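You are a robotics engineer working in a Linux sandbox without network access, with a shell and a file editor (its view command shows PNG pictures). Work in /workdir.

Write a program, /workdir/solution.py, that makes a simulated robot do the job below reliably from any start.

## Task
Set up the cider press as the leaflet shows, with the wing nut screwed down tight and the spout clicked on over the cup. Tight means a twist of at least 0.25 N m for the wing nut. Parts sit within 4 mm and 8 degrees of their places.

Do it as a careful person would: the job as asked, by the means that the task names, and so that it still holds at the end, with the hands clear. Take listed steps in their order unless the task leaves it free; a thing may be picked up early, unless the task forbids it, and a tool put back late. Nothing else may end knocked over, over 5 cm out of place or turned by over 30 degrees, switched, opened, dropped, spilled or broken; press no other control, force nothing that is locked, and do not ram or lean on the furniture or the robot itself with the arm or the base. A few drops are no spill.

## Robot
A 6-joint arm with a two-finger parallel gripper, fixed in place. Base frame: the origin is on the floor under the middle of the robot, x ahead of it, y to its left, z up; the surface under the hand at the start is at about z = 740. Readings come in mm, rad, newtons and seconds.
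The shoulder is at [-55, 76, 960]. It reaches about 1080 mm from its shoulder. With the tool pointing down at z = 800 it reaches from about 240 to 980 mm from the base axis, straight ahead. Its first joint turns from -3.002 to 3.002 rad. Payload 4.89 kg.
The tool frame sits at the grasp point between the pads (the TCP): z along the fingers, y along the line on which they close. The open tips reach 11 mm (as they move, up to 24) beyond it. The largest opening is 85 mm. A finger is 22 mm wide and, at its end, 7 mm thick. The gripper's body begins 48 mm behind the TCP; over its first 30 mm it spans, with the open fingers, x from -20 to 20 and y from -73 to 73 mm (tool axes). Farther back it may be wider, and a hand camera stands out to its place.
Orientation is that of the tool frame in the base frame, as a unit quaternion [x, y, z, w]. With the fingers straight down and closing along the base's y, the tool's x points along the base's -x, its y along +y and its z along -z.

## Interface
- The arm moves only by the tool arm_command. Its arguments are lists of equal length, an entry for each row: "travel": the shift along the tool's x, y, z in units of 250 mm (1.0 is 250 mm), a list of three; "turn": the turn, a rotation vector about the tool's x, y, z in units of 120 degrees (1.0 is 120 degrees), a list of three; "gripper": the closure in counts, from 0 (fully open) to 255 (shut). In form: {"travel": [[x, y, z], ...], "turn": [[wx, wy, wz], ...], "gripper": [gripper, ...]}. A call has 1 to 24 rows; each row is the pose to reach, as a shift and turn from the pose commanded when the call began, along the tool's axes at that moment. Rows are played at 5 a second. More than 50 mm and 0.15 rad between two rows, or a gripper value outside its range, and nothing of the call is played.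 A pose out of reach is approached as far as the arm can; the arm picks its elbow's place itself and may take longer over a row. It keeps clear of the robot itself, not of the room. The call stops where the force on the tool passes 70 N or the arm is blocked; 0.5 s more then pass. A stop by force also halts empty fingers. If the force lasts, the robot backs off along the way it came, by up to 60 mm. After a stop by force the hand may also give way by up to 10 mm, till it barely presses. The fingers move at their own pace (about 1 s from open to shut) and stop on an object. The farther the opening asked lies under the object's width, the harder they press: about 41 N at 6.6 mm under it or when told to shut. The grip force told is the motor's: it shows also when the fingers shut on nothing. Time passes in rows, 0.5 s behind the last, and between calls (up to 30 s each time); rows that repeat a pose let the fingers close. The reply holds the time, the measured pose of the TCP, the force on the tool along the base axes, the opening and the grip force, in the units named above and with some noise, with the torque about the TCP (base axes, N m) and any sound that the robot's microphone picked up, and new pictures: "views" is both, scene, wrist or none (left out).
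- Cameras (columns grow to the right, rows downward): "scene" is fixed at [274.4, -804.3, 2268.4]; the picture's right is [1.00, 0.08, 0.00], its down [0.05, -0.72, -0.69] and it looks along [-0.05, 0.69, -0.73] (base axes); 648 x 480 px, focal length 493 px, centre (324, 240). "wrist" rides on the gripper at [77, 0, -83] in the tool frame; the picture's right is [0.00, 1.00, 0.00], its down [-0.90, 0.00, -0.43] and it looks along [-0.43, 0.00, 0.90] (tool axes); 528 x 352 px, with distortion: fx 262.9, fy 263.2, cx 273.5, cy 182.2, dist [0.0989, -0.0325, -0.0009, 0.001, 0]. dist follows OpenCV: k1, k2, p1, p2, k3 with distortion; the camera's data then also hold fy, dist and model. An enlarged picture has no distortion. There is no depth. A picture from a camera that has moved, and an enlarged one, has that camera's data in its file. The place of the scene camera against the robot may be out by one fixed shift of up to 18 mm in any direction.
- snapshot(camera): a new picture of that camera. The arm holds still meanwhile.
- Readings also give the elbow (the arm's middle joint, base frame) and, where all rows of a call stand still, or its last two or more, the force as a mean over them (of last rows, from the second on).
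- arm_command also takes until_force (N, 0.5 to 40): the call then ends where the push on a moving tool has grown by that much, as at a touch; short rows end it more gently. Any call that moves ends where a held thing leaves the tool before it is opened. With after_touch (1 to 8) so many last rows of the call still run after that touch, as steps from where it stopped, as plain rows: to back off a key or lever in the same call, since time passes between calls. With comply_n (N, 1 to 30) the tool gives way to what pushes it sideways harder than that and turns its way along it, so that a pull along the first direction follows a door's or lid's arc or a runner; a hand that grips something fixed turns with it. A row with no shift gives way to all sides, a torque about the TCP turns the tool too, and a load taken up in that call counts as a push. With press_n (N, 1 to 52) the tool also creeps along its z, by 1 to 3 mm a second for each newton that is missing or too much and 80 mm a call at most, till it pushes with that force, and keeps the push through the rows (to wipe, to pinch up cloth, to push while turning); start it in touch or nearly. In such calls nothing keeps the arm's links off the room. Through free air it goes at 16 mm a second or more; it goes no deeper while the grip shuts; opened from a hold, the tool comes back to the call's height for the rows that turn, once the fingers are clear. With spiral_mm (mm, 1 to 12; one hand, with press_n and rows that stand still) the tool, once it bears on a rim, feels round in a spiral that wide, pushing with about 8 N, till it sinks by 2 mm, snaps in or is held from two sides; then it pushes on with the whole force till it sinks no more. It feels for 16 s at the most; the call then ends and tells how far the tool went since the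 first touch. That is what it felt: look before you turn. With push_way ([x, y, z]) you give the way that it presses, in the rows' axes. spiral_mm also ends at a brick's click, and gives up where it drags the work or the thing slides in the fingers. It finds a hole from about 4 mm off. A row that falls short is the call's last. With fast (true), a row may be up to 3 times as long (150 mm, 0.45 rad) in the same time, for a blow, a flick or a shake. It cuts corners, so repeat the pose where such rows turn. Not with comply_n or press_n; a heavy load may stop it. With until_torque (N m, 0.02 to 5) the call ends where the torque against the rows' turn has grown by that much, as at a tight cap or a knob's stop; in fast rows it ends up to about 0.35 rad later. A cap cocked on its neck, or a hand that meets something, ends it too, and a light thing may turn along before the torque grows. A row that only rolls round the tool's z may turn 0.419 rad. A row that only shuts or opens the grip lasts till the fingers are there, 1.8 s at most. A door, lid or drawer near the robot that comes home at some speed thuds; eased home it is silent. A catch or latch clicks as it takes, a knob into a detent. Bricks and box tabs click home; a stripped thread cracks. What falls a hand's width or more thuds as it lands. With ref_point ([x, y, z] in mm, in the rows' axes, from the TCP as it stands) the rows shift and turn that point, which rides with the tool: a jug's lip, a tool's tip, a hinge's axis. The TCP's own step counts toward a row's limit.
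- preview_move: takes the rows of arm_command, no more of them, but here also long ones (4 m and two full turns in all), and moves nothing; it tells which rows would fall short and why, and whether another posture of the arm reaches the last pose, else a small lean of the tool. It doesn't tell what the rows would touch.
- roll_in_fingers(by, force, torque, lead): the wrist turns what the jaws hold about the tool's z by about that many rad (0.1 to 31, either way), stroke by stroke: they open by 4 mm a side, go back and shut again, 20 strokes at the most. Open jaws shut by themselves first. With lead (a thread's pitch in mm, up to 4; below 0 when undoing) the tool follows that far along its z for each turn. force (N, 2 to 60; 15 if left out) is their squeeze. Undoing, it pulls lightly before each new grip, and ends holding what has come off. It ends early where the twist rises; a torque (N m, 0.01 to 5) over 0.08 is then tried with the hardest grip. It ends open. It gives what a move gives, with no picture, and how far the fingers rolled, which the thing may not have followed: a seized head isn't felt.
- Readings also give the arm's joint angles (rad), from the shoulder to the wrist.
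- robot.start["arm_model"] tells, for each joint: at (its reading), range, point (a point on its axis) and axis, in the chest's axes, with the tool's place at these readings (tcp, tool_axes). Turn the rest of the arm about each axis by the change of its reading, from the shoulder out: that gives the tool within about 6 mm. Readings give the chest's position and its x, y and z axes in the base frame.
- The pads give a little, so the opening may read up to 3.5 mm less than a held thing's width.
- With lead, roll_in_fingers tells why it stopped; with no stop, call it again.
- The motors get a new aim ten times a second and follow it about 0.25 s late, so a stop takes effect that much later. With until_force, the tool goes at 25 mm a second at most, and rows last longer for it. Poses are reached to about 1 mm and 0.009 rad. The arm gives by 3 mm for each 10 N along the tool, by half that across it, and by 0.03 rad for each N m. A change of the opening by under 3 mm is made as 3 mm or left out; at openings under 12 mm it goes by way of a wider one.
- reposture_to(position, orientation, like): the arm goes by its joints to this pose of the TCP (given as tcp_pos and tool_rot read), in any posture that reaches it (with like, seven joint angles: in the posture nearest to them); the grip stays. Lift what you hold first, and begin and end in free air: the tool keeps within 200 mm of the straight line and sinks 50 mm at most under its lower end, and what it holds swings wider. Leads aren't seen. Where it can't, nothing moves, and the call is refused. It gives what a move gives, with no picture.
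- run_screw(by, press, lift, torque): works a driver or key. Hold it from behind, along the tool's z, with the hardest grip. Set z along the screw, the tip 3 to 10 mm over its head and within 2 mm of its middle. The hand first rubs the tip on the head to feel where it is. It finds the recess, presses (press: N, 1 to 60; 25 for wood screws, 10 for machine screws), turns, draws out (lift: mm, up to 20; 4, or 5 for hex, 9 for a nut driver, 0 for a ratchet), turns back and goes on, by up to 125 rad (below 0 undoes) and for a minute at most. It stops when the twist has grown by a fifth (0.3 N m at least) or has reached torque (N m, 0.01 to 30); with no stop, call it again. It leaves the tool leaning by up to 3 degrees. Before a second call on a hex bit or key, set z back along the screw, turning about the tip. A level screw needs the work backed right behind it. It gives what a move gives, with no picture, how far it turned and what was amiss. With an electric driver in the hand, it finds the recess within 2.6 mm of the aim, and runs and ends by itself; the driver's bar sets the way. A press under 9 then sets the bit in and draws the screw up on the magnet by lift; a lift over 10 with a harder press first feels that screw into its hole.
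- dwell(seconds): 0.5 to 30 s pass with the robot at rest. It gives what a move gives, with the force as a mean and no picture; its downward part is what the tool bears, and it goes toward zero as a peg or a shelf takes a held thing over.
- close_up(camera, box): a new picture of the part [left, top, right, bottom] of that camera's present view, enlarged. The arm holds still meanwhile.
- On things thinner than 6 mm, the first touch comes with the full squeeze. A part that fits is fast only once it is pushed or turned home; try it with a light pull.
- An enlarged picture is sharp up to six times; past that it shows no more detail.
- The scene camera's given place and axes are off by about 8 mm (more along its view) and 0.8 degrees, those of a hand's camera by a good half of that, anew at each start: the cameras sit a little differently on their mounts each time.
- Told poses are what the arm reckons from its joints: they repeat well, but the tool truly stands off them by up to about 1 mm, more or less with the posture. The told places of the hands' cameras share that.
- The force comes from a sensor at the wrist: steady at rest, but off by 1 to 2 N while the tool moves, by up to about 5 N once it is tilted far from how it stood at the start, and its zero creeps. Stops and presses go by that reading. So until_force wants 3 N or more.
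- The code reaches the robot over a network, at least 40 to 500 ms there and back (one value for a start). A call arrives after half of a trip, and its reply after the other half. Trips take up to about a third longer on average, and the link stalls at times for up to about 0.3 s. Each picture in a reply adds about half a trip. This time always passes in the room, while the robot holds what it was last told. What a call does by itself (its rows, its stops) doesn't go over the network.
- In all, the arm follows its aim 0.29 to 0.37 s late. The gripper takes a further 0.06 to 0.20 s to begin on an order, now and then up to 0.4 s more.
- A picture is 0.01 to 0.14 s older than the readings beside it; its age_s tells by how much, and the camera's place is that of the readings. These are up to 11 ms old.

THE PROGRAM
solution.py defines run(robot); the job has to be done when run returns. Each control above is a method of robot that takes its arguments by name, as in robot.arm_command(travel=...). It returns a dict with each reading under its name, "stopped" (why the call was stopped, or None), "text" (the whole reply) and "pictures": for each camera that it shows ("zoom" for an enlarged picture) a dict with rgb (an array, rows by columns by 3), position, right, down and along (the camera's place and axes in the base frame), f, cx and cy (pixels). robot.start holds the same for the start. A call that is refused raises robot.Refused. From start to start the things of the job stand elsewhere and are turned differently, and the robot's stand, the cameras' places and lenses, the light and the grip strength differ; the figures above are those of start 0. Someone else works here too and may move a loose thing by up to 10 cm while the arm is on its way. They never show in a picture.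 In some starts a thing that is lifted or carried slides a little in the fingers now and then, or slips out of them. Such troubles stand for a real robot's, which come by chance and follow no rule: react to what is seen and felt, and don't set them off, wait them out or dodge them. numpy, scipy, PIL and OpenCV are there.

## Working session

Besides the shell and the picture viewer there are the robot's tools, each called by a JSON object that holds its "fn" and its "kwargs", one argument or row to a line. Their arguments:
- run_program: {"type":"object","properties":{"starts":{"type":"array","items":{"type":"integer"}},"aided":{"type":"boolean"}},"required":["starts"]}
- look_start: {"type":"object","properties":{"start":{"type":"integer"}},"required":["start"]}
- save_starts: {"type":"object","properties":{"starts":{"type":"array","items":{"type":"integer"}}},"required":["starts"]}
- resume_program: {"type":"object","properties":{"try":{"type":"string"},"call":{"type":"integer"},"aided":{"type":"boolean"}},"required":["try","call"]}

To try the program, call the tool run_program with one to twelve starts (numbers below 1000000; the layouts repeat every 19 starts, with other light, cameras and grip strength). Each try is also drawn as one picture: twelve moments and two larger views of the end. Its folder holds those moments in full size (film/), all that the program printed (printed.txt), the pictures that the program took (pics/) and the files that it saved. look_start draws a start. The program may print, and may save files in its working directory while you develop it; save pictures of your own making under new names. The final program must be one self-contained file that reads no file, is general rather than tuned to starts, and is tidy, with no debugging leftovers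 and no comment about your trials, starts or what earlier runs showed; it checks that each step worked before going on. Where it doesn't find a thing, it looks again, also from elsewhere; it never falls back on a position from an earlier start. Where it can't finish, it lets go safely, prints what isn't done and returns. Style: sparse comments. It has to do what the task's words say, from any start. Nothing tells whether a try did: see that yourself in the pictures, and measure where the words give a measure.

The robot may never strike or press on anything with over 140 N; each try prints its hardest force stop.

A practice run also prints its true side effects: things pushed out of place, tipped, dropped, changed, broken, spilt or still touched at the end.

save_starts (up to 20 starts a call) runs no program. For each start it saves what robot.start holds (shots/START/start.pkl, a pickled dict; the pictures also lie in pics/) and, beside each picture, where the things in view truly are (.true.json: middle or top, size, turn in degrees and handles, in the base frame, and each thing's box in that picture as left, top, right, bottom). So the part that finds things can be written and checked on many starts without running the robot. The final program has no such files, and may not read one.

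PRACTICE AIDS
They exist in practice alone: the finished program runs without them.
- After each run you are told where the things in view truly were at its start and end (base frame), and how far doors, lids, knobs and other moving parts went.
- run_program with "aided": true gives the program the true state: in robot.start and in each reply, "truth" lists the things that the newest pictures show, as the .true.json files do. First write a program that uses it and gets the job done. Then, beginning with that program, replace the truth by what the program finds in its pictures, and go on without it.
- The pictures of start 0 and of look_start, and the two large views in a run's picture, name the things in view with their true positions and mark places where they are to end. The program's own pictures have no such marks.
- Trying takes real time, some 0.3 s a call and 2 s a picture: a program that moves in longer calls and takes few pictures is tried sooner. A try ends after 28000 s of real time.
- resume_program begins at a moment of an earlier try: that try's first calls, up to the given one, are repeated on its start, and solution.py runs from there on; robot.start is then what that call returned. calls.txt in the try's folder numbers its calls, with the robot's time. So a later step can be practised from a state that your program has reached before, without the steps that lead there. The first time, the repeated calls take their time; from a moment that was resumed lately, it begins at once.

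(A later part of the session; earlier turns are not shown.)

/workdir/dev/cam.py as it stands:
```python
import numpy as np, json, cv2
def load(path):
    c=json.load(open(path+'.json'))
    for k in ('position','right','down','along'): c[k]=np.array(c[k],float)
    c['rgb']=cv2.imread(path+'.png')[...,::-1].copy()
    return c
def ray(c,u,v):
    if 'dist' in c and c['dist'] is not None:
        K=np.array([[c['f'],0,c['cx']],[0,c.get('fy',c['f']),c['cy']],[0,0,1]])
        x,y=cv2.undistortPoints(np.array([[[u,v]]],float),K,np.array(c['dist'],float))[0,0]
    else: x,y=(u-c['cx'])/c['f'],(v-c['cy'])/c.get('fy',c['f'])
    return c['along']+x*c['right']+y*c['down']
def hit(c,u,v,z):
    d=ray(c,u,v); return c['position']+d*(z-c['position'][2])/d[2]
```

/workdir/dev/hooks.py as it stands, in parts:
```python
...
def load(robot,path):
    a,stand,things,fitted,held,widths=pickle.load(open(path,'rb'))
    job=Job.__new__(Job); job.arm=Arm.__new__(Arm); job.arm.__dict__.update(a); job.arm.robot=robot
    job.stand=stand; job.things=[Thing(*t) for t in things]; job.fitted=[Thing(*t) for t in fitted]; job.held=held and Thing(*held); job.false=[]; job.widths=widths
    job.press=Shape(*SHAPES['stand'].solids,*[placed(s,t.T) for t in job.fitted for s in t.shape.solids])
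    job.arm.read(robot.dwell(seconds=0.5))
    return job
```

```bash
cd /workdir; cat src/f_job.py
```

```text
# ---------------------------------------------------------------- the job

class Trouble(Exception):
    pass


class Thing:
    def __init__(self, kind, T, score=0.0):
        self.kind, self.T, self.score, self.shape = kind, T, score, SHAPES[kind]

    @property
    def middle(self):
        return put(self.T, self.shape.middle)

    def cloud(self):
        return put(self.T, self.shape.cloud())


# The leaflet's steps: the part, its seat in the stand's frame, and the height at which it first meets something.
STEPS = [('drain plate', flat(0, 0, 67), POST_TOP), ('basket', flat(0, 0, 71), POST_TOP),
         ('half board', flat(0, 0, 130.8), 146), ('half board', flat(0, 0, 130.8, 180), 146),
         ('block', flat(24, 0, 150.8, 90), 158.8), ('block', flat(-24, 0, 150.8, 90), 158.8),
         ('block', flat(0, 24, 164.8), 172.8), ('block', flat(0, -24, 164.8), 172.8),
         ('pressure plate', flat(0, 0, 186.8), POST_TOP), ('wing nut', flat(0, 0, 206.5), POST_TOP),
         ('cup', flat(0, RING_Y, 13), 17.3), ('spout', flat(0, -99, 63.2), 77.4)]
TRAY_FLOOR = 6.0
SURE = 0.42
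PITCH = 1.75
TWIST = 0.5


def grips(kind):
    """Ways to hold a part: (cost, tool pose in the part's frame, width held, least opening)."""
    ways = []

    def add(cost, centre, bearing, tilt, tip, width, gap):
        ways.append((cost, grip(centre, bearing, tilt, tip, width), width, width + gap))

    if kind == 'drain plate':
        add(0, (0, 0), 0, 33, 5.2, 21, 8)
    elif kind == 'basket':
        for angle, flip, tilt in itertools.product((54, 72, 90, 108, 126), (90, -90), (-28, 28)):
            add(0.1 * (tilt > 0), 57 * about(Z, angle)[:2, 0], angle + flip, tilt, 60.6, 5.8, 10)
    elif kind in ('half board', 'block'):
        y, tip, along = (24, 15.2, 18) if kind == 'half board' else (0, 9.7, 24)
        for side, bearing, tilt in itertools.product((1, -1), (0, 180), (18, 26, 34, 42)):
            low = (side > 0) == (bearing == 180)
            add(tilt / 40 + 0.5 * low, (side * along, y), bearing, tilt if low else -tilt, tip, 18.1, 5)
    elif kind == 'pressure plate':
        for tilt in (0, -12, 12, -24, 24, -36):
            add(abs(tilt) / 30, (0, 0), 0, tilt, 8.5, 28.1, 8)
    elif kind == 'wing nut':
        for tilt in (0, -12, 12, -24, 24):
            add(abs(tilt) / 6, (0, 0), 90, tilt, 14, 74.4, 10)
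    elif kind == 'cup':
        for tilt in (0, 12, -12, 24, -24):
            add(abs(tilt) / 30, (0, 0), 0, tilt, 21, 55.2, 10)
    else:
        for bearing, tilt in ((90, 0), (90, 10), (-90, -10), (90, 20), (-90, -20)):
            add(abs(tilt) / 30, (0, 3), bearing, tilt, 15.7, 28, 8)
    return ways


def alike(kind, T):
    """The poses that a part can't be told from."""
    return [T @ flat(0, 0, 0, a) for a in range(0, 360, PERIOD[kind] or 15)]


class Job:
    def __init__(self, robot):
        self.arm = Arm(robot)
        self.stand = flat(650, 250, 740)
        self.press = SHAPES['stand']
        self.things, self.fitted, self.held, self.false = [], [], None, []

    @property
    def table(self):
        return self.stand[2, 3]

    # ------------------------------------------------------------ moving

    def raised(self, T, height):
        points = hand_corners(T, self.arm.width)
        if self.held:
            points = np.vstack([points, put(T @ self.held.T, self.held.shape.v)])
        return self.arm.within_reach(moved(T, Z * max(0, self.table + height - points[:, 2].min())))

    def travel(self, T):
        """Up, across above everything, and down to T."""
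        arm, high = self.arm, POST_TOP + 25
        for _ in range(3):
            d = apart(T, arm.aim)
            if norm(d[:2]) < 12 and norm(d[3:]) < 0.15:
                arm.go(T)
            else:
                arm.go(self.raised(arm.aim, 90), self.raised(arm.aim, high), self.raised(T, high), self.raised(T, 90), T,
                       free=True)
            if arm.stopped:
                note('stopped', arm.text)
                arm.lift(30)
            elif norm(arm.T[:3, 3] - T[:3, 3]) < 4:
                return
        raise Trouble('the arm could not get to where it had to be')

    def vantage(self, point, distance, bearing, tilt=-12.0, below=-10.0):
        """Brings the camera to look at a point, leaning as much as the arm's reach calls for."""
        outward = np.cross(unit((point - self.arm.base) * [1, 1, 0]), Z)
        for extra, turned in itertools.product((0, 6, -6, 12, -12, 18, 24, 30, 36, 44), (0, 25, -25)):
            T = self.arm.aimed(point, about(outward, extra) @ upright(bearing + turned, tilt), distance, below)
            if self.arm.spare(T) > 5 and abs(self.arm.roll(T)) < 2.8:
                return self.travel(T)
        self.travel(self.raised(self.arm.aimed(point, upright(0, 15), distance, below), POST_TOP + 25))

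    # ------------------------------------------------------------ seeing

    def in_the_way(self, but=()):
        """What may hide things from the camera."""
        shapes = [(fingers_shape(self.arm.width), self.arm.T), (self.press, self.stand)]
        shapes += [(t.shape, t.T) for t in self.things if t.kind != 'tray']
        if self.held:
            shapes.append((self.held.shape, self.arm.T @ self.held.T))
        return [(shape, T) for shape, T in shapes if not any(T is U or shape is U for U in but)]

    def look(self, points=None, margin=0.0):
        view = self.arm.look(points, margin)
        view.blockers = self.in_the_way([self.press] + [t.T for t in self.things])
        return view

    def others(self, but=None):
        shapes = [(self.press, self.stand)] + [(t.shape, t.T) for t in self.things if t.kind != 'tray']
        return [(shape, T) for shape, T in shapes if T is not but]

    def spot_stand(self, view, doubt=4.0):
        found = [fit(self.press, T, [view], (doubt, doubt, doubt * 0.7, 0.3, 0.3, 2), count=600)
                 for T, _ in Plan(view, self.table, 4.0).candidates(self.press, 360, 2)]
        T, score = max(found, key=lambda f: f[1])
        note('spot stand', T[:3, 3], heading(T), score)
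        if score > SURE:
            self.stand = flat(*T[:2, 3], self.table, heading(T))
        return score > SURE

    def find_stand(self):
        for x, y in ((0, 0), (0, 120), (0, -120), (-100, 300), (50, -350), (-250, 0), (-400, 400), (0, -600)):
            self.vantage(self.stand[:3, 3] + [x, y, 0], 560, heading(self.stand) + 90 if self.fitted else 20, below=-12)
            if self.spot_stand(self.look(put(self.stand, self.press.v) + [x, y, 0], 170)):
                return
        raise Trouble('the press stand was not found')

    def calibrate(self):
        """Looks at the stand from all round, which tells how the camera sits on the hand."""
        stations = [(0, 0, 330), (180, 0, 330), (90, 25, 360), (45, -15, 380), (-90, -5, 260)]
        for _ in range(4):
            self.find_stand()
            views = []
            for bearing, tilt, distance in stations:
                self.vantage(put(self.stand, [0, -15, 90]), distance, heading(self.stand) + bearing, tilt, -8)
                view = self.look(put(self.stand, self.press.v), 14)
                T, score = fit(self.press, self.stand, [view], (7, 7, 5, 0.6, 0.6, 1.2), count=600)
                note('calibration view', score)
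                if score < SURE:
                    break
                views.append((view, T))
            else:
                T, mount, scores = fit_mount(self.press, self.stand, views, self.arm.mount)
                note('mount', mount[:3, 3], np.degrees(rotvec(mount[:3, :3])), T[:3, 3], heading(T), scores)
                if min(scores) > SURE:
                    self.stand, self.arm.mount = T, mount
                    return
        raise Trouble('the camera could not be set against the stand')

    def floor_at(self, point):
        on_tray = any(np.all(np.abs(put(inv(t.T), point)[:2]) < (138, 128)) for t in self.things if t.kind == 'tray')
        return self.table + TRAY_FLOOR * on_tray

    def missing(self, kind):
        total = 2 if kind == 'tray' else sum(step[0] == kind for step in STEPS)
        known = self.things + self.fitted + [self.held] * bool(self.held)
        return total - sum(t.kind == kind for t in known)

    def taken(self, new):
        """Whether a find stands where something else is known to be."""
        if new.kind == 'tray':
            return any(t.kind == 'tray' and norm(t.middle - new.middle) < 240 for t in self.things)
        if any(t.kind == new.kind and norm(t.middle - new.middle) < 8 for t in self.false):
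            return True
        outlines = [cv2.convexHull(put(T, shape.v)[:, :2].astype(np.float32)) for shape, T in self.others()]
        own = cv2.convexHull(put(new.T, new.shape.v)[:, :2].astype(np.float32))
        return any(cv2.intersectConvexConvex(own, o)[0] > 0.3 * cv2.contourArea(own) for o in outlines)

    def detect(self, views):
        """Adds the missing things that these views show, the large ones first."""
        plans = {}
        for kind in ('tray', 'basket', 'drain plate', 'half board', 'pressure plate', 'cup', 'block', 'wing nut', 'spout'):
            wanted, shape, found = self.missing(kind), SHAPES[kind], []
            cell, z = (4.0, self.table) if kind == 'tray' else (1.5, self.table + TRAY_FLOOR / 2)
            for view in views if wanted > 0 else []:
                plan = plans.setdefault((id(view), cell), None) or Plan(view, z, cell, extent=380)
                plans[id(view), cell] = plan
                for T, merit in plan.candidates(shape, PERIOD[kind], wanted + 4):
                    new = Thing(kind, T)
                    if merit < 0.4 or self.taken(new) or any(norm(new.middle - t.middle) < 4 for t in found):
                        continue
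                    if kind != 'tray':
                        T = moved(T, Z * (self.floor_at(new.middle) - z))
                    doubt = (3, 3, 0 if kind == 'tray' else 1, 0, 0, 3 * bool(PERIOD[kind]))
                    new.T, new.score = fit(shape, T, views, doubt, blockers=self.others())
                    found.append(new)
            for new in sorted(found, key=lambda t: -t.score):
                if new.score > SURE - 0.04 and self.missing(kind) > 0 and not self.taken(new):
                    note('found', kind, put(inv(self.stand), new.middle), new.score)
                    self.things.append(new)

    def survey(self, round_=0):
        """Looks over the table on both sides of the stand; each round from somewhere else."""
        bearing, x, y = [(90, 295, -60), (40, 330, 20), (140, 250, -130), (90, 0, -60), (90, 600, -60), (-60, 300, 60)][round_]
        views = []
        for side in (-1, 1) if x else (1,):
            self.vantage(put(self.stand, [side * x, y, 0]), 520, heading(self.stand) + bearing, -10, -13)
            tiles = [[[side * x + i * 215, y + j * 90 + k * 135, 10] for i in (-1, 1) for k in (-1, 1)] for j in (-1, 1)]
            views += [self.look(put(self.stand, tile)) for tile in tiles]
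        self.detect(views)

    def refit(self, thing, views, doubt=3.0):
        """Fits a loose thing anew: lying flat, or else propped on something."""
        yaw = doubt * bool(PERIOD[thing.kind])
        others = self.others(thing.T)
        level = flat(*thing.T[:2, 3], self.floor_at(thing.middle), heading(thing.T))
        T, score = fit(thing.shape, level, views, (doubt, doubt, 0.6, 0.2, 0.2, yaw), blockers=others)
        U, propped = fit(thing.shape, thing.T, views, (doubt, doubt, 2.5, 6, 6, yaw), blockers=others)
        note('refit', thing.kind, score, propped, lean(U), U[2, 3] - level[2, 3], T[:3, 3] - thing.T[:3, 3])
        thing.T, thing.score = (U, propped) if propped > score + 0.05 else (T, score)
        return thing.score > SURE

    def check_stand(self, view, doubt=1.5):
        T, score = fit(self.press, self.stand, [view], (doubt, doubt, 0.8, 0.15, 0.15, 0.6), count=1400)
        note('stand', T[:3, 3] - self.stand[:3, 3], heading(T), lean(T), score)
        if score > SURE:
            self.stand = flat(*T[:2, 3], self.table, heading(T))
            return T

    # ------------------------------------------------------------ taking

    def press_cloud(self):
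        return np.vstack([SHAPES['stand'].cloud()] + [t.cloud() for t in self.fitted])

    def room(self, T, widths, points, lifts=(0, 12, 30, 60)):
        """The least clearance on the way down to a pose."""
        points = points[norm(points[:, :2] - T[:2, 3]) < 230]
        least = min(hand_corners(T, w)[:, 2].min() for w in widths) - self.table
        for lift in lifts:
            for width in widths[:1] if lift else widths:
                if least > 0:
                    least = min(least, clearance(moved(T, lift * Z), width, points))
        return least

    def ease(self, T, lift):
        """A cost for how near a pose is to the arm's limits."""
        spare = min(self.arm.spare(T), self.arm.spare(moved(T, lift * Z)))
        return np.inf if spare < 0 else max(0, 1 - spare / 25) + 4 * max(0, abs(self.arm.roll(T)) - 2.4)

    def seating(self, kind, seat, entry, G, widths):
        """The best way round to seat a part that is held so: its cost and the seat."""
        points, options = put(self.stand, self.press_cloud()), []
        for U in alike('cup' if kind == 'wing nut' else kind, seat):
            T = self.stand @ U @ G
            backward = (self.stand[:3, :3].T @ -T[:3, 2])[1]
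            camera = (self.stand[:3, :3].T @ T[:3, 0])[1]
            options.append((self.ease(T, entry - seat[2, 3] + 20) + 2 * max(0, backward) + 0.2 * camera
                            + (kind == 'wing nut') * abs(self.arm.roll(T) + 1.7), U))
        best = (np.inf, seat)
        for cost, U in sorted(options, key=lambda o: o[0]):
            if cost < best[0]:
                cost += 3 * max(0, 0.8 - self.room(self.stand @ U @ G, widths, points))
                best = min(best, (cost, U), key=lambda b: b[0])
        return best

    def plan(self, things, seat, entry):
        """The best part to take and the grip for it: (thing, tool pose in its frame, width, opening)."""
        kind, best = things[0].kind, (np.inf, None)
        for cost, G, width, opening in sorted(grips(kind), key=lambda g: g[0]):
            if cost > best[0]:
                break
            cost += self.seating(kind, seat, entry, G, (opening, width))[0]
            for thing in things if cost < best[0] else []:
                points = np.vstack([put(self.stand, self.press_cloud())] + [t.cloud() for t in self.things if t is not thing])
                for U in alike(kind, thing.T):
                    T = U @ G
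                    total = cost + self.ease(T, 45) + 0.1 * norm(rotvec(T[:3, :3] @ self.arm.T[:3, :3].T))
                    for wide in (min(85, opening + 6), opening):
                        if total < best[0]:
                            room = self.room(T, (wide, width), points)
                            tight = 0.3 * (wide == opening) + max(0, 1 - room / 5) + 50 * (room < 0.5) - min(0, room)
                            if total + tight < best[0]:
                                best = (total + tight, (thing, inv(thing.T) @ T, width, wide))
        note('plan', kind, best[0])
        return best[1]

    def close_look(self, thing, views):
        """Looks at a thing and its neighbours from where the hand is; forgets what is gone."""
        views.append(self.look(put(thing.T, thing.shape.v), 45 if not views else 12))
        if len(views) == 1:
            for t in [t for t in self.things if t is not thing and t.kind != 'tray']:
                if Trace(views[0], t.shape, t.T, self.others(t.T)).shown > 0.7 and not self.refit(t, views):
                    self.things.remove(t)
        if self.refit(thing, views[-1:]) and (len(views) == 1 or self.refit(thing, views, 1.0)):
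            return True
        self.things.remove(thing)
        self.vantage(thing.middle, 380, np.degrees(np.arctan2(*-self.arm.T[1::-1, 0])))
        self.detect([self.look([thing.middle], 150)])
        return False

    def take(self, kind, seat, entry):
        arm, rounds = self.arm, iter(range(6))
        for _ in range(14):
            things = [t for t in self.things if t.kind == kind]
            if not things:
                round_ = next(rounds, None)
                if round_ is None:
                    break
                arm.jaws(85)
                self.survey(round_)
                continue
            choice = self.plan(things, seat, entry)
            if not choice:
                raise Trouble(f'the {kind} is out of reach')
            thing, G, width, opening = choice
            arm.grip, views = counts(85), []
            self.travel(arm.within_reach(moved(thing.T @ G, 120 * Z)))
            if not self.close_look(thing, views):
                continue
            thing, G, width, opening = self.plan([thing], seat, entry) or choice
            self.travel(moved(thing.T @ G, 45 * Z))
            if not self.close_look(thing, views):
                continue
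            T = thing.T @ G
            arm.jaws(opening)
            if not arm.go(moved(T, 8 * Z), step=8, until_force=6) or not arm.go(T, step=2, until_force=5):
                note('touch on the way down', arm.T[:3, 3] - T[:3, 3], arm.force)
                if arm.T[2, 3] - T[2, 3] > 3:
                    arm.lift(45)
                    continue
                arm.lift(1)
            arm.jaws(max(0, width - 12))
            note('gripped', arm.width, arm.squeeze, arm.force, arm.T[:3, 3] - T[:3, 3])
            if -4 < arm.width - width < 2:
                self.things.remove(thing)
                self.held = Thing(kind, inv(G))
                self.widths = (grips(kind)[0][3], width)
                arm.lift(40, step=10)
                note('lifted', arm.width, arm.squeeze, arm.force, arm.moment)
                return
            arm.jaws(opening)
            arm.lift(45, step=15)
        raise Trouble(f'the {kind} could not be found and taken')

    # ------------------------------------------------------------ seating

    def check_held(self):
        held, T = self.held, self.arm.T
        view = self.look(put(T @ held.T, held.shape.v), 8)
        view.blockers = view.blockers[:1]
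        for doubt in ((1.5, 0.8, 1.5, 1.5, 2, 1.5), (5, 1, 5, 3, 10, 3)):
            U, score = fit(held.shape, T @ held.T, [view], doubt, T[:3, :3], count=600)
            D = inv(T) @ U
            note('held', D[:3, 3] - held.T[:3, 3], np.degrees(rotvec(D[:3, :3] @ held.T[:3, :3].T)), score)
            if score > SURE:
                held.T = D
                return True
        return False

    def line_up(self, seat, entry):
        """Brings the held part over its seat. Returns the tool's pose that puts it there."""
        arm, held = self.arm, self.held
        seat = self.seating(held.kind, seat, entry, inv(held.T), self.widths)[1]
        hover = (entry - seat[2, 3] + 14) * Z
        self.travel(moved(self.stand @ seat @ inv(held.T), hover))
        for _ in range(4):
            self.check_held()
            S = self.check_stand(self.look(put(self.stand, self.press.v), 10))
            if S is None:
                raise Trouble('stand lost')
            T = S @ seat @ inv(held.T)
            off = inv(arm.T @ held.T) @ moved(S @ seat, hover)
            note('off', off[:3, 3], np.degrees(rotvec(off[:3, :3])))
            arm.go(moved(T, hover))
            if norm(off[:2, 3]) < 1.5 and norm(rotvec(off[:3, :3])) < 0.04:
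                break
        return T, seat

    def lower(self, T, depth):
        """Lowers the hand by touch; depth is how far above T the part first meets something."""
        arm = self.arm
        legs = [(depth + 3, 5, 5), (max(depth - 8, 3), 1.5, 5), (4, 5, 7), (-3, 1, 5)]
        for height, step, force in legs:
            if arm.T[2, 3] - T[2, 3] > height + 0.5:
                done = arm.go(moved(T, height * Z), step=step, until_force=force)
                note('lower', height, arm.T[:3, 3] - T[:3, 3], arm.force, arm.moment, arm.stopped)
                if not done:
                    break
        return arm.T[2, 3] - T[2, 3]

    def let_go(self, lift):
        arm = self.arm
        arm.jaws(self.widths[0])
        self.held = None
        arm.lift(15, step=4)
        arm.lift(lift, step=25)

    def record(self, kind, seat):
        self.arm.jaws(85)
        view = self.look(put(self.stand @ seat, SHAPES[kind].v), 30)
        thing = Thing(kind, seat)
        self.fitted.append(thing)
        before = self.press
        self.press = Shape(*before.solids, *[placed(solid, seat) for solid in thing.shape.solids])
        S = self.check_stand(view)
        S = self.stand if S is None else S
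        T, score = fit(thing.shape, S @ seat, [view], (1.5, 1.5, 1.5, 2, 2, 2 * bool(PERIOD[kind])), blockers=[(before, S)])
        D = inv(S) @ T
        note('seated', kind, D[:3, 3] - seat[:3, 3], lean(D), wrap(heading(D) - heading(seat)), score)

    def stroke(self, axis, seated, push):
        """Turns the gripped nut by up to half a turn. Returns whether it is tight."""
        arm, done = self.arm, 0.0
        start = arm.aim

        def turned(angle):
            return axis @ flat(0, 0, -PITCH * angle / 360 - push * min(1, angle / 20), -angle) @ inv(axis) @ start

        most = 0
        while most < 180 and arm.spare(turned(most + 4)) > 0 and arm.roll(turned(most + 4)) > arm.roll(turned(most)):
            most += 4
        while done < most - 1:
            twist = arm.moment[2] - self.no_twist
            near = axis[2, 3] - seated - PITCH * done / 360 < 1.2
            span = min(most - done, (45 if near else 90) if twist < 0.17 else np.clip((TWIST - twist) / 0.03, 3, 10))
            rows = [turned(a) for a in np.linspace(done, done + span, int(span / (4 if near else 7)) + 2)[1:]]
            arm.play(rows + rows[-1:], until_torque=0.25)
            done = 90 + wrap(heading(start) - heading(arm.aim) - 90)
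            note('twist', done, arm.T[:3, 3] - arm.aim[:3, 3], arm.force, arm.moment, self.no_twist, bool(arm.stopped))
            if arm.moment[2] - self.no_twist > TWIST:
                arm.read(arm.robot.dwell(seconds=0.5))
                if arm.moment[2] - self.no_twist > TWIST - 0.05:
                    return True
        return False

    def screw(self, T):
        """Screws the nut down from the post's end, taking a new grip for each half turn."""
        arm, seated = self.arm, (T @ self.held.T)[2, 3]
        N = arm.aim @ self.held.T
        nut, G, width = Thing('wing nut', N), *grips('wing nut')[0][1:3]
        for k in range(24):
            tight = self.stroke(flat(*N[:3, 3]), seated, 1.2 * (N[2, 3] - seated > 9))
            N = arm.T @ self.held.T
            arm.jaws(85)
            self.held = None
            self.no_twist = arm.moment[2]
            N, score = fit(nut.shape, N, [self.look(put(N, nut.shape.v), 8)], (1, 1, 1, 0.5, 0.5, 3), count=600)
            note('nut', N[:3, 3] - [*self.stand[:2, 3], seated], lean(N), score)
            if tight:
                return N[2, 3] - seated < 2
            N = min(alike('wing nut', flat(*N[:3, 3], heading(N))), key=lambda U: abs(arm.roll(U @ G) + 1.35))
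            arm.go(N @ G)
            self.no_twist = (self.no_twist + arm.moment[2]) / 2
            arm.jaws(width - 12)
            note('regrip', arm.width, arm.force, arm.T[:3, 3] - arm.aim[:3, 3])
            self.held = Thing('wing nut', inv(G))

    def step(self, kind, seat, entry):
        self.take(kind, seat, entry)
        T, seat = self.line_up(seat, entry)
        self.no_twist = self.arm.moment[2]
        left = self.lower(T, entry - seat[2, 3])
        if kind == 'wing nut':
            note('screwed', self.screw(T))
            seat = flat(*seat[:3, 3], heading(inv(self.stand) @ self.arm.T) + 90)
        if kind == 'spout':
            save(self, 'sp')
            for i in range(14):
                self.arm.play([moved(self.arm.aim, -Z)] * 2)
                note('push', self.arm.T[:3, 3] - T[:3, 3], self.arm.force, self.arm.moment, self.arm.text.split('|')[-1][-150:])
                if self.arm.force[2] > 30 or 'click' in self.arm.text:
                    break
            self.check_held()
            return
        self.let_go(max(50, POST_TOP - seat[2, 3]))
        self.record(kind, seat)
```

```bash
cd /workdir; ls runs/013_start1; cat runs/013_start1/printed.txt | tail -60; tail -30 runs/013_start1/log.txt
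```

```text
calls.txt
film
film.png
fit_001.jpg
fit_002.jpg
fit_003.jpg
fit_004.jpg
fit_005.jpg
fit_006.jpg
fit_010.jpg
fit_011.jpg
fit_012.jpg
fit_013.jpg
fit_014.jpg
fit_015.jpg
fit_016.jpg
fit_017.jpg
fit_018.jpg
fit_019.jpg
log.txt
pics
printed.txt
s0.pkl
s1.pkl
solution.py
[9 p4] calibration view 0.67
[11 p5] calibration view 0.69
[14 p6] calibration view 0.66
[14 p6] mount [ 1.34 -0.91  5.09] [-0.06 -0.08 -0.33] [673.12 305.17 740.2 ] -45.35 [0.67 0.65 0.62 0.66 0.66]
[21 p10] found tray [-293.11  -59.14    7.  ] 0.55
[21 p10] found tray [277.05 -43.39   7.  ] 0.51
[21 p10] found basket [-338.79    0.96   43.78] 0.66
[21 p10] found drain plate [-228.84 -126.87   16.33] 0.87
[21 p10] found half board [207.35  49.68  20.17] 0.73
[21 p10] found half board [343.11  49.69  20.09] 0.71
[21 p10] found pressure plate [375.23 -42.13  16.18] 0.72
[21 p10] found cup [-209.96   25.87   26.43] 0.67
[21 p10] found block [162.92 -87.05  17.41] 0.75
[21 p10] found block [258.34 -58.09  17.19] 0.73
[21 p10] found block [307.58 -86.8   16.95] 0.66
[21 p10] found block [ 195.73 -114.81   17.37] 0.62
[21 p10] found wing nut [ 252.26 -200.77   14.61] 0.62
[21 p10] found spout [-343.48 -111.15   18.18] 0.76
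[21 p10] CHECKPOINT s0
[21 p10] plan drain plate -0.1
[23 p11] refit drain plate 0.7 0.72 0.64 -0.27 [-0.35  0.17 -0.36]
[23 p11] plan drain plate -0.17
[25 p12] refit drain plate 0.67 0.68 0.34 -0.33 [ 0.38 -0.13 -0.15]
[25 p12] refit drain plate 0.65 0.66 0.34 -0.3 [-0.12  0.09  0.02]
[29 p12] gripped 21.7 24.1 [ 0.8 -2.3 -0.3] [-0.08 -0.28 -0.18]
[30 p12] lifted 21.7 24.0 [ 0.8 -2.3 -3.1] [ 0.3  -0.02  0.15]
[32 p13] held [-0.2   0.32 -0.15] [0.27 0.1  0.28] 0.71
[33 p14] stand [-0.65  0.51  0.38] -45.42 0.01 0.57
[33 p14] off [-1.01  0.4   0.15] [ 0.29 -0.06  0.63]
[35 p14] lower 159.4 [  0.23  -0.26 159.71] [ 1.1 -2.4 -1.8] [0.27 0.1  0.18] None
[36 p14] lower 148.4 [  0.13   0.04 148.41] [ 1.1 -2.5 -2.1] [0.28 0.09 0.19] None
[38 p14] lower 4 [-0.07  0.44  4.11] [ 1.  -2.1 -1.7] [0.2  0.09 0.16] None
[39 p14] lower -3 [-0.07  0.54  0.61] [ 1.  -2.7 -0.4] [0.23 0.07 0.19] stopped in row 8: the force on the tool changed by as much as was asked; the commanded pose now lies on the row's line, as far along as the tool got
[44 p15] stand [-0.26  0.28  0.73] -45.47 0.07 0.53
[44 p15] seated drain plate [-0.48 -0.21  0.31] 0.68 -0.0 0.78
[44 p15] CHECKPOINT s1
[44 p15] plan basket 0.08
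[46 p16] refit basket 0.65 0.65 0.12 -0.25 [-1.16 -0.34 -0.47]
[46 p16] plan basket -0.0
[48 p17] refit basket 0.56 0.56 0.24 -0.65 [ 0.09 -0.02 -0.29]
[48 p17] refit basket 0.59 0.6 0.25 -0.54 [-0.2   0.17  0.03]
[52 p17] gripped 6.8 23.9 [-0.1 -2.4  0.6] [ 0.53  0.3  -0.27]
[53 p17] lifted 8.7 23.3 [-0.1 -2.8 -5.2] [ 0.35 -0.28 -0.01]
[55 p18] held [ 1.77 -0.68 -0.37] [-1.51 -0.   -1.16] 0.19
[55 p18] held [-0.7  -0.63  2.33] [-1.54 -4.15 -4.56] 0.26
[56 p19] stand [-0.11  0.03  0.01] -45.19 0.03 0.36
Traceback (most recent call last):
  File "solution.py", line 7, in run
    job.step(*st); save(job,'s%d'%(i+1))
    ~~~~~~~~^^^^^
  File "/workdir/src/f_job.py", line 473, in step
    T, seat = self.line_up(seat, entry)
              ~~~~~~~~~~~~^^^^^^^^^^^^^
  File "/workdir/src/f_job.py", line 383, in line_up
    raise Trouble('stand lost')
<run_path>.Trouble: stand lost
[42] arm_command {}
   clock: 92.2 | tcp_pos: [662.6, 296.3, 1010.8] | tool_rot: [-0.366, 0.886, 0.108, 0.263] | force: [0.8, -2.6, -1.4] | moment: [0.35, -0.02, 0.16] | gripper_width: 29.1 | grip_force: 0.1 | joint angles: [0.133, 0.255, 0.0, 1.862, 2.597, 1.234, -0.567] | elbow: [166.1, 21.2, 1371.0] | joints allow a turn about the tool's z of: [3.491, -2.443] | chest position: [0.1, 0.1, 960.0] | chest axes: [[1.0, 0.0, 0.0], [0.0, 1.0, 0.0], [0.0, 0.0, 1.0]]
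[43] arm_command {}
   clock: 93.9 | tcp_pos: [662.6, 296.4, 1010.8] | tool_rot: [-0.366, 0.886, 0.108, 0.264] | force: [1.4, -2.4, -1.3] | mean force: [1.04, -2.55, -1.35] | moment: [0.33, 0.05, 0.19] | gripper_width: 84.3 | grip_force: 0.0 | joint angles: [0.133, 0.257, 0.0, 1.862, 2.597, 1.234, -0.567] | elbow: [166.1, 21.2, 1371.0] | joints allow a turn about the tool's z of: [3.491, -2.443] | chest position: [0.1, 0.1, 960.0] | chest axes: [[1.0, 0.0, 0.0], [0.0, 1.0, 0.0], [0.0, 0.0, 1.0]]
[44] close_up {'camera': 'wrist', 'box': [157.54401029844485, 0.0, 386.3957540749691, 152.56782918434948]}
   2.35 times; it has an f, cx and cy of its own
[45] arm_command {}
   clock: 97.6 | tcp_pos: [492.4, 536.3, 954.4] | tool_rot: [0.696, -0.676, -0.174, -0.17] | force: [0.2, -3.3, 0.4] | mean force: [0.35, -3.03, 0.33] | moment: [0.37, -0.01, 0.02] | gripper_width: 84.3 | grip_force: 0.0 | joint angles: [0.548, 0.396, 0.0, 1.74, 2.395, 1.152, -0.997] | elbow: [195.9, 91.1, 1351.9] | joints allow a turn about the tool's z of: [4.014, -1.92] | chest position: [0.1, 0.1, 960.0] | chest axes: [[1.0, 0.0, 0.0], [0.0, 1.0, 0.0], [0.0, 0.0, 1.0]]
[46] close_up {'camera': 'wrist', 'box': [201.260986686207, 0.0, 508.0557189528243, 204.5298215110782]}
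   1.80 times; it has an f, cx and cy of its own
[47] arm_command {}
   clock: 99.3 | tcp_pos: [491.9, 536.5, 877.9] | tool_rot: [0.696, -0.676, -0.174, -0.17] | force: [0.1, -3.2, 0.8] | moment: [0.34, -0.03, -0.01] | gripper_width: 84.3 | grip_force: 0.1 | joint angles: [0.548, 0.508, 0.0, 1.808, 2.574, 1.152, -0.995] | elbow: [233.0, 114.1, 1331.1] | joints allow a turn about the tool's z of: [4.014, -1.92] | chest position: [0.1, 0.1, 960.0] | chest axes: [[1.0, 0.0, 0.0], [0.0, 1.0, 0.0], [0.0, 0.0, 1.0]]
[48] close_up {'camera': 'wrist', 'box': [163.30690399031369, 0.0, 528.0, 243.12873067312424]}
   1.51 times; it has an f, cx and cy of its own
[49] arm_command {}
   clock: 101.8 | tcp_pos: [491.9, 536.6, 878.0] | tool_rot: [0.696, -0.676, -0.173, -0.169] | force: [-0.3, -3.0, 0.8] | mean force: [-0.14, -3.0, 0.75] | moment: [0.33, -0.07, -0.03] | gripper_width: 22.9 | grip_force: 0.0 | joint angles: [0.548, 0.508, 0.0, 1.808, 2.574, 1.152, -0.995] | elbow: [232.1, 113.8, 1331.9] | joints allow a turn about the tool's z of: [4.014, -1.92] | chest position: [0.1, 0.1, 960.0] | chest axes: [[1.0, 0.0, 0.0], [0.0, 1.0, 0.0], [0.0, 0.0, 1.0]]
[50] arm_command {'until_force': 6}
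   clock: 104.2 | tcp_pos: [492.1, 536.8, 841.3] | tool_rot: [0.696, -0.676, -0.173, -0.169] | force: [0.1, -3.3, 0.5] | moment: [0.38, -0.03, -0.01] | gripper_width: 22.9 | grip_force: 0.1 | joint angles: [0.548, 0.571, 0.0, 1.827, 2.658, 1.152, -0.995] | elbow: [252.1, 126.0, 1318.0] | joints allow a turn about the tool's z of: [4.014, -1.92] | chest position: [0.1, 0.1, 960.0] | chest axes: [[1.0, 0.0, 0.0], [0.0, 1.0, 0.0], [0.0, 0.0, 1.0]]
[51] arm_command {'until_force': 5}
   clock: 106.1 | tcp_pos: [492.3, 536.7, 832.7] | tool_rot: [0.696, -0.676, -0.173, -0.169] | force: [-0.2, -3.0, 0.5] | moment: [0.34, -0.08, -0.02] | gripper_width: 22.9 | grip_force: 0.0 | joint angles: [0.548, 0.586, 0.0, 1.831, 2.677, 1.152, -0.995] | elbow: [257.0, 128.8, 1314.0] | joints allow a turn about the tool's z of: [4.014, -1.92] | chest position: [0.1, 0.1, 960.0] | chest axes: [[1.0, 0.0, 0.0], [0.0, 1.0, 0.0], [0.0, 0.0, 1.0]]
[52] arm_command {}
   clock: 107.5 | tcp_pos: [492.4, 536.9, 832.7] | tool_rot: [0.696, -0.675, -0.171, -0.172] | force: [-0.1, -2.4, 0.6] | mean force: [-0.34, -2.62, 0.66] | moment: [0.36, -0.25, 0.04] | gripper_width: 6.8 | grip_force: 23.9 | joint angles: [0.55, 0.586, 0.0, 1.833, 2.683, 1.154, -0.997] | elbow: [257.0, 128.8, 1314.0] | joints allow a turn about the tool's z of: [4.014, -1.92] | chest position: [0.1, 0.1, 960.0] | chest axes: [[1.0, 0.0, 0.0], [0.0, 1.0, 0.0], [0.0, 0.0, 1.0]]
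[53] arm_command {}
   clock: 109.4 | tcp_pos: [492.2, 536.9, 872.9] | tool_rot: [0.695, -0.676, -0.174, -0.17] | force: [-0.1, -2.8, -5.2] | moment: [0.35, -0.28, -0.01] | gripper_width: 8.7 | grip_force: 23.3 | joint angles: [0.55, 0.517, 0.0, 1.81, 2.588, 1.152, -0.993] | elbow: [235.0, 115.0, 1330.0] | joints allow a turn about the tool's z of: [4.014, -1.92] | chest position: [0.2, 0.2, 960.0] | chest axes: [[1.0, 0.0, -0.0001], [0.0, 1.0, -0.0001], [0.0001, 0.0001, 1.0]]
[54] arm_command {}
   clock: 113.4 | tcp_pos: [730.2, 302.9, 1065.6] | tool_rot: [0.734, -0.634, -0.186, -0.157] | force: [0.1, -2.7, -1.4] | mean force: [0.31, -2.71, -1.1] | moment: [0.3, -0.21, -0.06] | gripper_width: 7.1 | grip_force: 23.5 | joint angles: [0.08, 0.522, 0.0, 1.164, 1.646, 1.08, -1.648] | elbow: [270.7, 24.0, 1328.1] | joints allow a turn about the tool's z of: [4.712, -1.396] | chest position: [0.1, 0.1, 960.0] | chest axes: [[1.0, 0.0, 0.0], [0.0, 1.0, 0.0], [0.0, 0.0, 1.0]]
[55] close_up {'camera': 'wrist', 'box': [95.21841264035561, 13.921765876105553, 528.0, 302.44282411586846]}
   1.27 times; it has an f, cx and cy of its own
[56] close_up {'camera': 'wrist', 'box': [196.66844768175793, 0.0, 504.39510731434825, 205.1511064217269]}
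   1.79 times; it has an f, cx and cy of its own
```

View /workdir/runs/013_start1/fit_018.jpg

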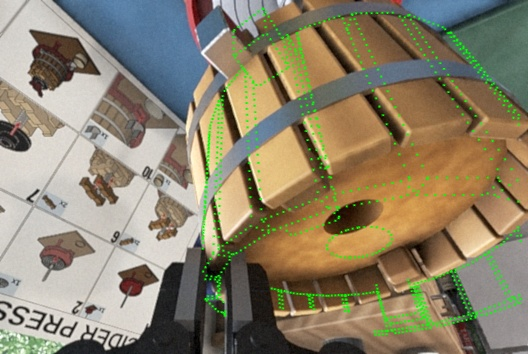

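View /workdir/runs/013_start1/fit_019.jpg

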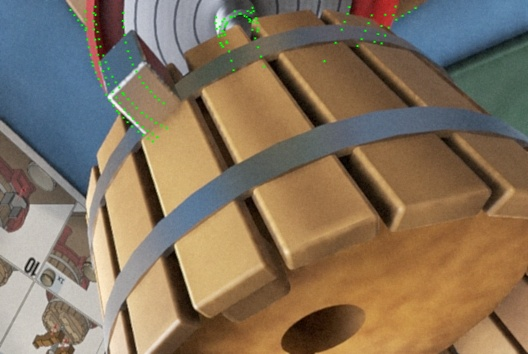

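View /workdir/start0/pics/000_scene.png

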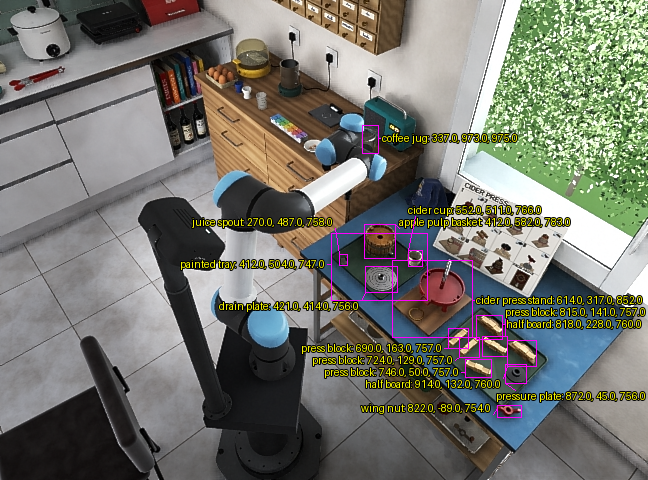

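```bash
cd /workdir; cat dev/common.py; ls runs/013_start1/pics | tail -8; grep -n "basket" -A12 runs/008_start0/printed.txt | sed -n 14,60p; python3 - <<'E'
import json,glob
for f in sorted(glob.glob('shots/0/pics/*scene*.true.json'))+sorted(glob.glob('shots/0/*.true.json')):
    d=json.load(open(f))
    for t in (d if isinstance(d,list) else d.get('things',d)):
        print(t)
E
```

```text
import sys,os,json,glob,time; sys.path.insert(0,'/workdir/dev')
import cam
for f in sorted(glob.glob('/workdir/src/[a-e]*.py')): exec(open(f).read())
np.set_printoptions(precision=2,suppress=True,linewidth=170)
def draw(view,items,gamma=0.7,k=1,color=(0,255,0)):
    im=(255*(view.rgb/255.)**gamma).astype(np.uint8)[...,::-1]
    im=cv2.resize(im,None,fx=k,fy=k,interpolation=cv2.INTER_CUBIC)
    for sh,T in items:
        t=Trace(view,sh,T,count=300)
        for p in view.pixel(put(T,t.points)): cv2.circle(im,tuple(np.round(((p+.5)*k-.5)*8).astype(int)),4,color,-1,cv2.LINE_AA,3)
    return im
def tile(l,out,cols=3):
    l=list(l)
    while len(l)%cols:l.append(l[0]*0)
    cv2.imwrite(out,np.vstack([np.hstack(l[i:i+cols]) for i in range(0,len(l),cols)]))
def pics(run): return [View(cam.load(f[:-4])) for f in sorted(glob.glob(f'/workdir/runs/{run}/pics/*zoom.png'))]
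NAMES={'cider press stand':'stand','drain plate':'drain plate','apple pulp basket':'basket','half board':'half board','press block':'block','pressure plate':'pressure plate','cider cup':'cup','wing nut':'wing nut','juice spout':'spout','painted tray':'tray'}
def truth(run): return [dict(t,kind=NAMES[t['name']]) for t in json.load(open(f'/workdir/runs/{run}/truth.json')) if t['name'] in NAMES]
058_zoom.json
058_zoom.png
061_zoom.json
061_zoom.png
070_zoom.json
070_zoom.png
071_zoom.json
071_zoom.png
--
40:[44 p15] plan basket 0.09
41-[46 p16] refit wing nut 0.27 0.29 8.15 0.42 [-0.6  -0.34 -0.  ]
42:[46 p16] refit basket 0.64 0.65 0.27 -0.64 [-1.47  0.37 -0.46]
43:[46 p16] plan basket -0.0
44:[48 p17] refit basket 0.59 0.61 0.21 -1.0 [-0.21  0.1  -0.28]
45:[48 p17] refit basket 0.61 0.62 0.2 -0.93 [-0.01  0.08 -0.02]
46-[52 p17] gripped 6.9 41.0 [-1.2  0.1  1.7] [0.54 0.81 1.81]
47-[53 p17] lifted 6.9 40.8 [-0.2  0.1 -6.6] [ 0.09 -0.27  0.03]
48-[55 p18] held [ 4.01  1.11 -0.25] [-1.78 -0.11 -2.92] 0.48
49-[56 p19] stand [-0.14 -0.54  0.24] -45.18 0.02 0.66
50-[56 p19] off [ 2.07 -1.79  2.38] [-0.35  0.56 -3.55]
51-[58 p20] held [ 0.15  0.37 -0.16] [-0.04  0.28 -0.17] 0.5
52-[59 p21] stand [-0.11 -0.09  0.23] -45.28 0.05 0.65
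53-[59 p21] off [0.11 0.25 0.85] [ 0.18 -0.33 -0.09]
54-[61 p21] lower 155.4 [ -0.48   0.64 156.22] [-0.1  0.  -6.4] [ 0.08 -0.27  0.06] None
55-[62 p21] lower 144.4 [  0.22  -0.46 144.02] [-1.   0.4 -5.9] [-0.02 -0.36 -0.01] None
56-[64 p21] lower 4 [ 0.22 -0.16  4.32] [-0.7  0.  -5.9] [ 0.03 -0.32  0.01] None
57-[65 p21] lower -3 [ 0.42 -0.06  0.12] [ 0.  -0.4 -3.5] [ 0.02 -0.2   0.07] stopped in row 9: the force on the tool changed by as much as was asked; the commanded pose now lies on the row's line, as far along as the tool got
--
59:[70 p22] seated basket [ 0.01 -0.02  0.04] 0.05 0.07 0.64
60-[70 p22] CHECKPOINT s2
61-[70 p22] plan half board 0.55
62-[72 p23] refit block 0.84 0.85 0.52 1.56 [-0.56  0.41 -0.32]
63-[72 p23] refit half board 0.84 0.84 0.64 0.68 [-1.1   0.19  0.04]
64-[72 p23] plan half board 0.45
65-[74 p24] refit half board 0.88 0.9 0.26 -0.04 [-0.06 -0.28 -0.2 ]
66-[74 p24] refit half board 0.83 0.83 0.38 -0.03 [0.02 0.05 0.03]
67-[78 p24] gripped 18.1 40.6 [ 1.1 -0.9  2. ] [0.28 0.15 0.34]
68-[79 p24] lifted 18.1 40.7 [ 0.5 -0.9  0.4] [0.16 0.08 0.01]
69-[81 p25] held [-0.25  1.46  0.37] [-0.3  -0.09  0.19] 0.81
70-[82 p26] stand [0.74 0.11 0.03] -45.34 0.18 0.57
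71-[82 p26] off [0.64 0.38 0.54] [0.47 0.21 0.35]
{'name': 'cider press stand', 'centre': [614.0, 317.0, 852.0], 'size': [180.0, 248.0, 224.0], 'yaw': -45.0, 'tilt': 0, 'foot_top_z': [740.0, 963.0], 'box': [392, 260, 472, 337]}
{'name': 'drain plate', 'centre': [421.0, 414.0, 756.0], 'size': [122.0, 122.0, 20.0], 'yaw': -45.0, 'tilt': 0, 'foot_top_z': [746.0, 766.0], 'box': [365, 266, 397, 292]}
{'name': 'apple pulp basket', 'centre': [412.0, 582.0, 783.0], 'size': [148.0, 119.0, 75.0], 'yaw': -45.0, 'tilt': 0, 'foot_top_z': [746.0, 821.0], 'box': [364, 224, 395, 258]}
{'name': 'half board', 'centre': [818.0, 228.0, 760.0], 'size': [104.0, 44.0, 28.0], 'yaw': -45.0, 'tilt': 0, 'foot_top_z': [746.0, 774.0], 'box': [476, 315, 502, 339]}
{'name': 'half board', 'centre': [914.0, 132.0, 760.0], 'size': [104.0, 44.0, 28.0], 'yaw': -45.0, 'tilt': 0, 'foot_top_z': [746.0, 774.0], 'box': [507, 340, 536, 366]}
{'name': 'press block', 'centre': [690.0, 163.0, 757.0], 'size': [82.0, 18.0, 22.0], 'yaw': 45.0, 'tilt': 0, 'foot_top_z': [746.0, 768.0], 'box': [448, 328, 468, 348]}
{'name': 'press block', 'centre': [724.0, 129.0, 757.0], 'size': [82.0, 18.0, 22.0], 'yaw': 45.0, 'tilt': 0, 'foot_top_z': [746.0, 768.0], 'box': [459, 337, 479, 357]}
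{'name': 'press block', 'centre': [746.0, 50.0, 757.0], 'size': [82.0, 18.0, 22.0], 'yaw': -24.0, 'tilt': 0, 'foot_top_z': [746.0, 768.0], 'box': [465, 359, 491, 377]}
{'name': 'press block', 'centre': [815.0, 141.0, 757.0], 'size': [82.0, 18.0, 22.0], 'yaw': 147.0, 'tilt': 0, 'foot_top_z': [746.0, 768.0], 'box': [482, 336, 507, 356]}
{'name': 'pressure plate', 'centre': [872.0, 45.0, 756.0], 'size': [66.0, 64.0, 20.0], 'yaw': -45.0, 'tilt': 0, 'foot_top_z': [746.0, 766.0], 'box': [505, 364, 526, 383]}
{'name': 'cider cup', 'centre': [552.0, 511.0, 766.0], 'size': [55.0, 54.0, 40.0], 'yaw': 120.0, 'tilt': 0, 'foot_top_z': [746.0, 786.0], 'box': [408, 250, 422, 266]}
{'name': 'wing nut', 'centre': [822.0, -89.0, 754.0], 'size': [74.0, 27.0, 29.0], 'yaw': -3.0, 'tilt': 0, 'foot_top_z': [740.0, 769.0], 'box': [497, 405, 521, 417]}
{'name': 'juice spout', 'centre': [270.0, 487.0, 758.0], 'size': [28.0, 36.0, 24.0], 'yaw': 22.0, 'tilt': 0, 'foot_top_z': [746.0, 770.0], 'box': [339, 254, 347, 265]}
{'name': 'painted tray', 'centre': [412.0, 504.0, 747.0], 'size': [290.0, 270.0, 14.0], 'yaw': -45.0, 'tilt': 0, 'foot_top_z': [740.0, 754.0], 'box': [331, 233, 427, 300]}
{'name': 'coffee jug', 'centre': [337.0, 973.0, 975.0], 'size': [129.0, 90.0, 150.0], 'yaw': 45.0, 'tilt': 0, 'foot_top_z': [900.0, 1050.0], 'handles': [[378.0, 1014.0, 985.0]], 'box': [362, 125, 378, 153]}
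```

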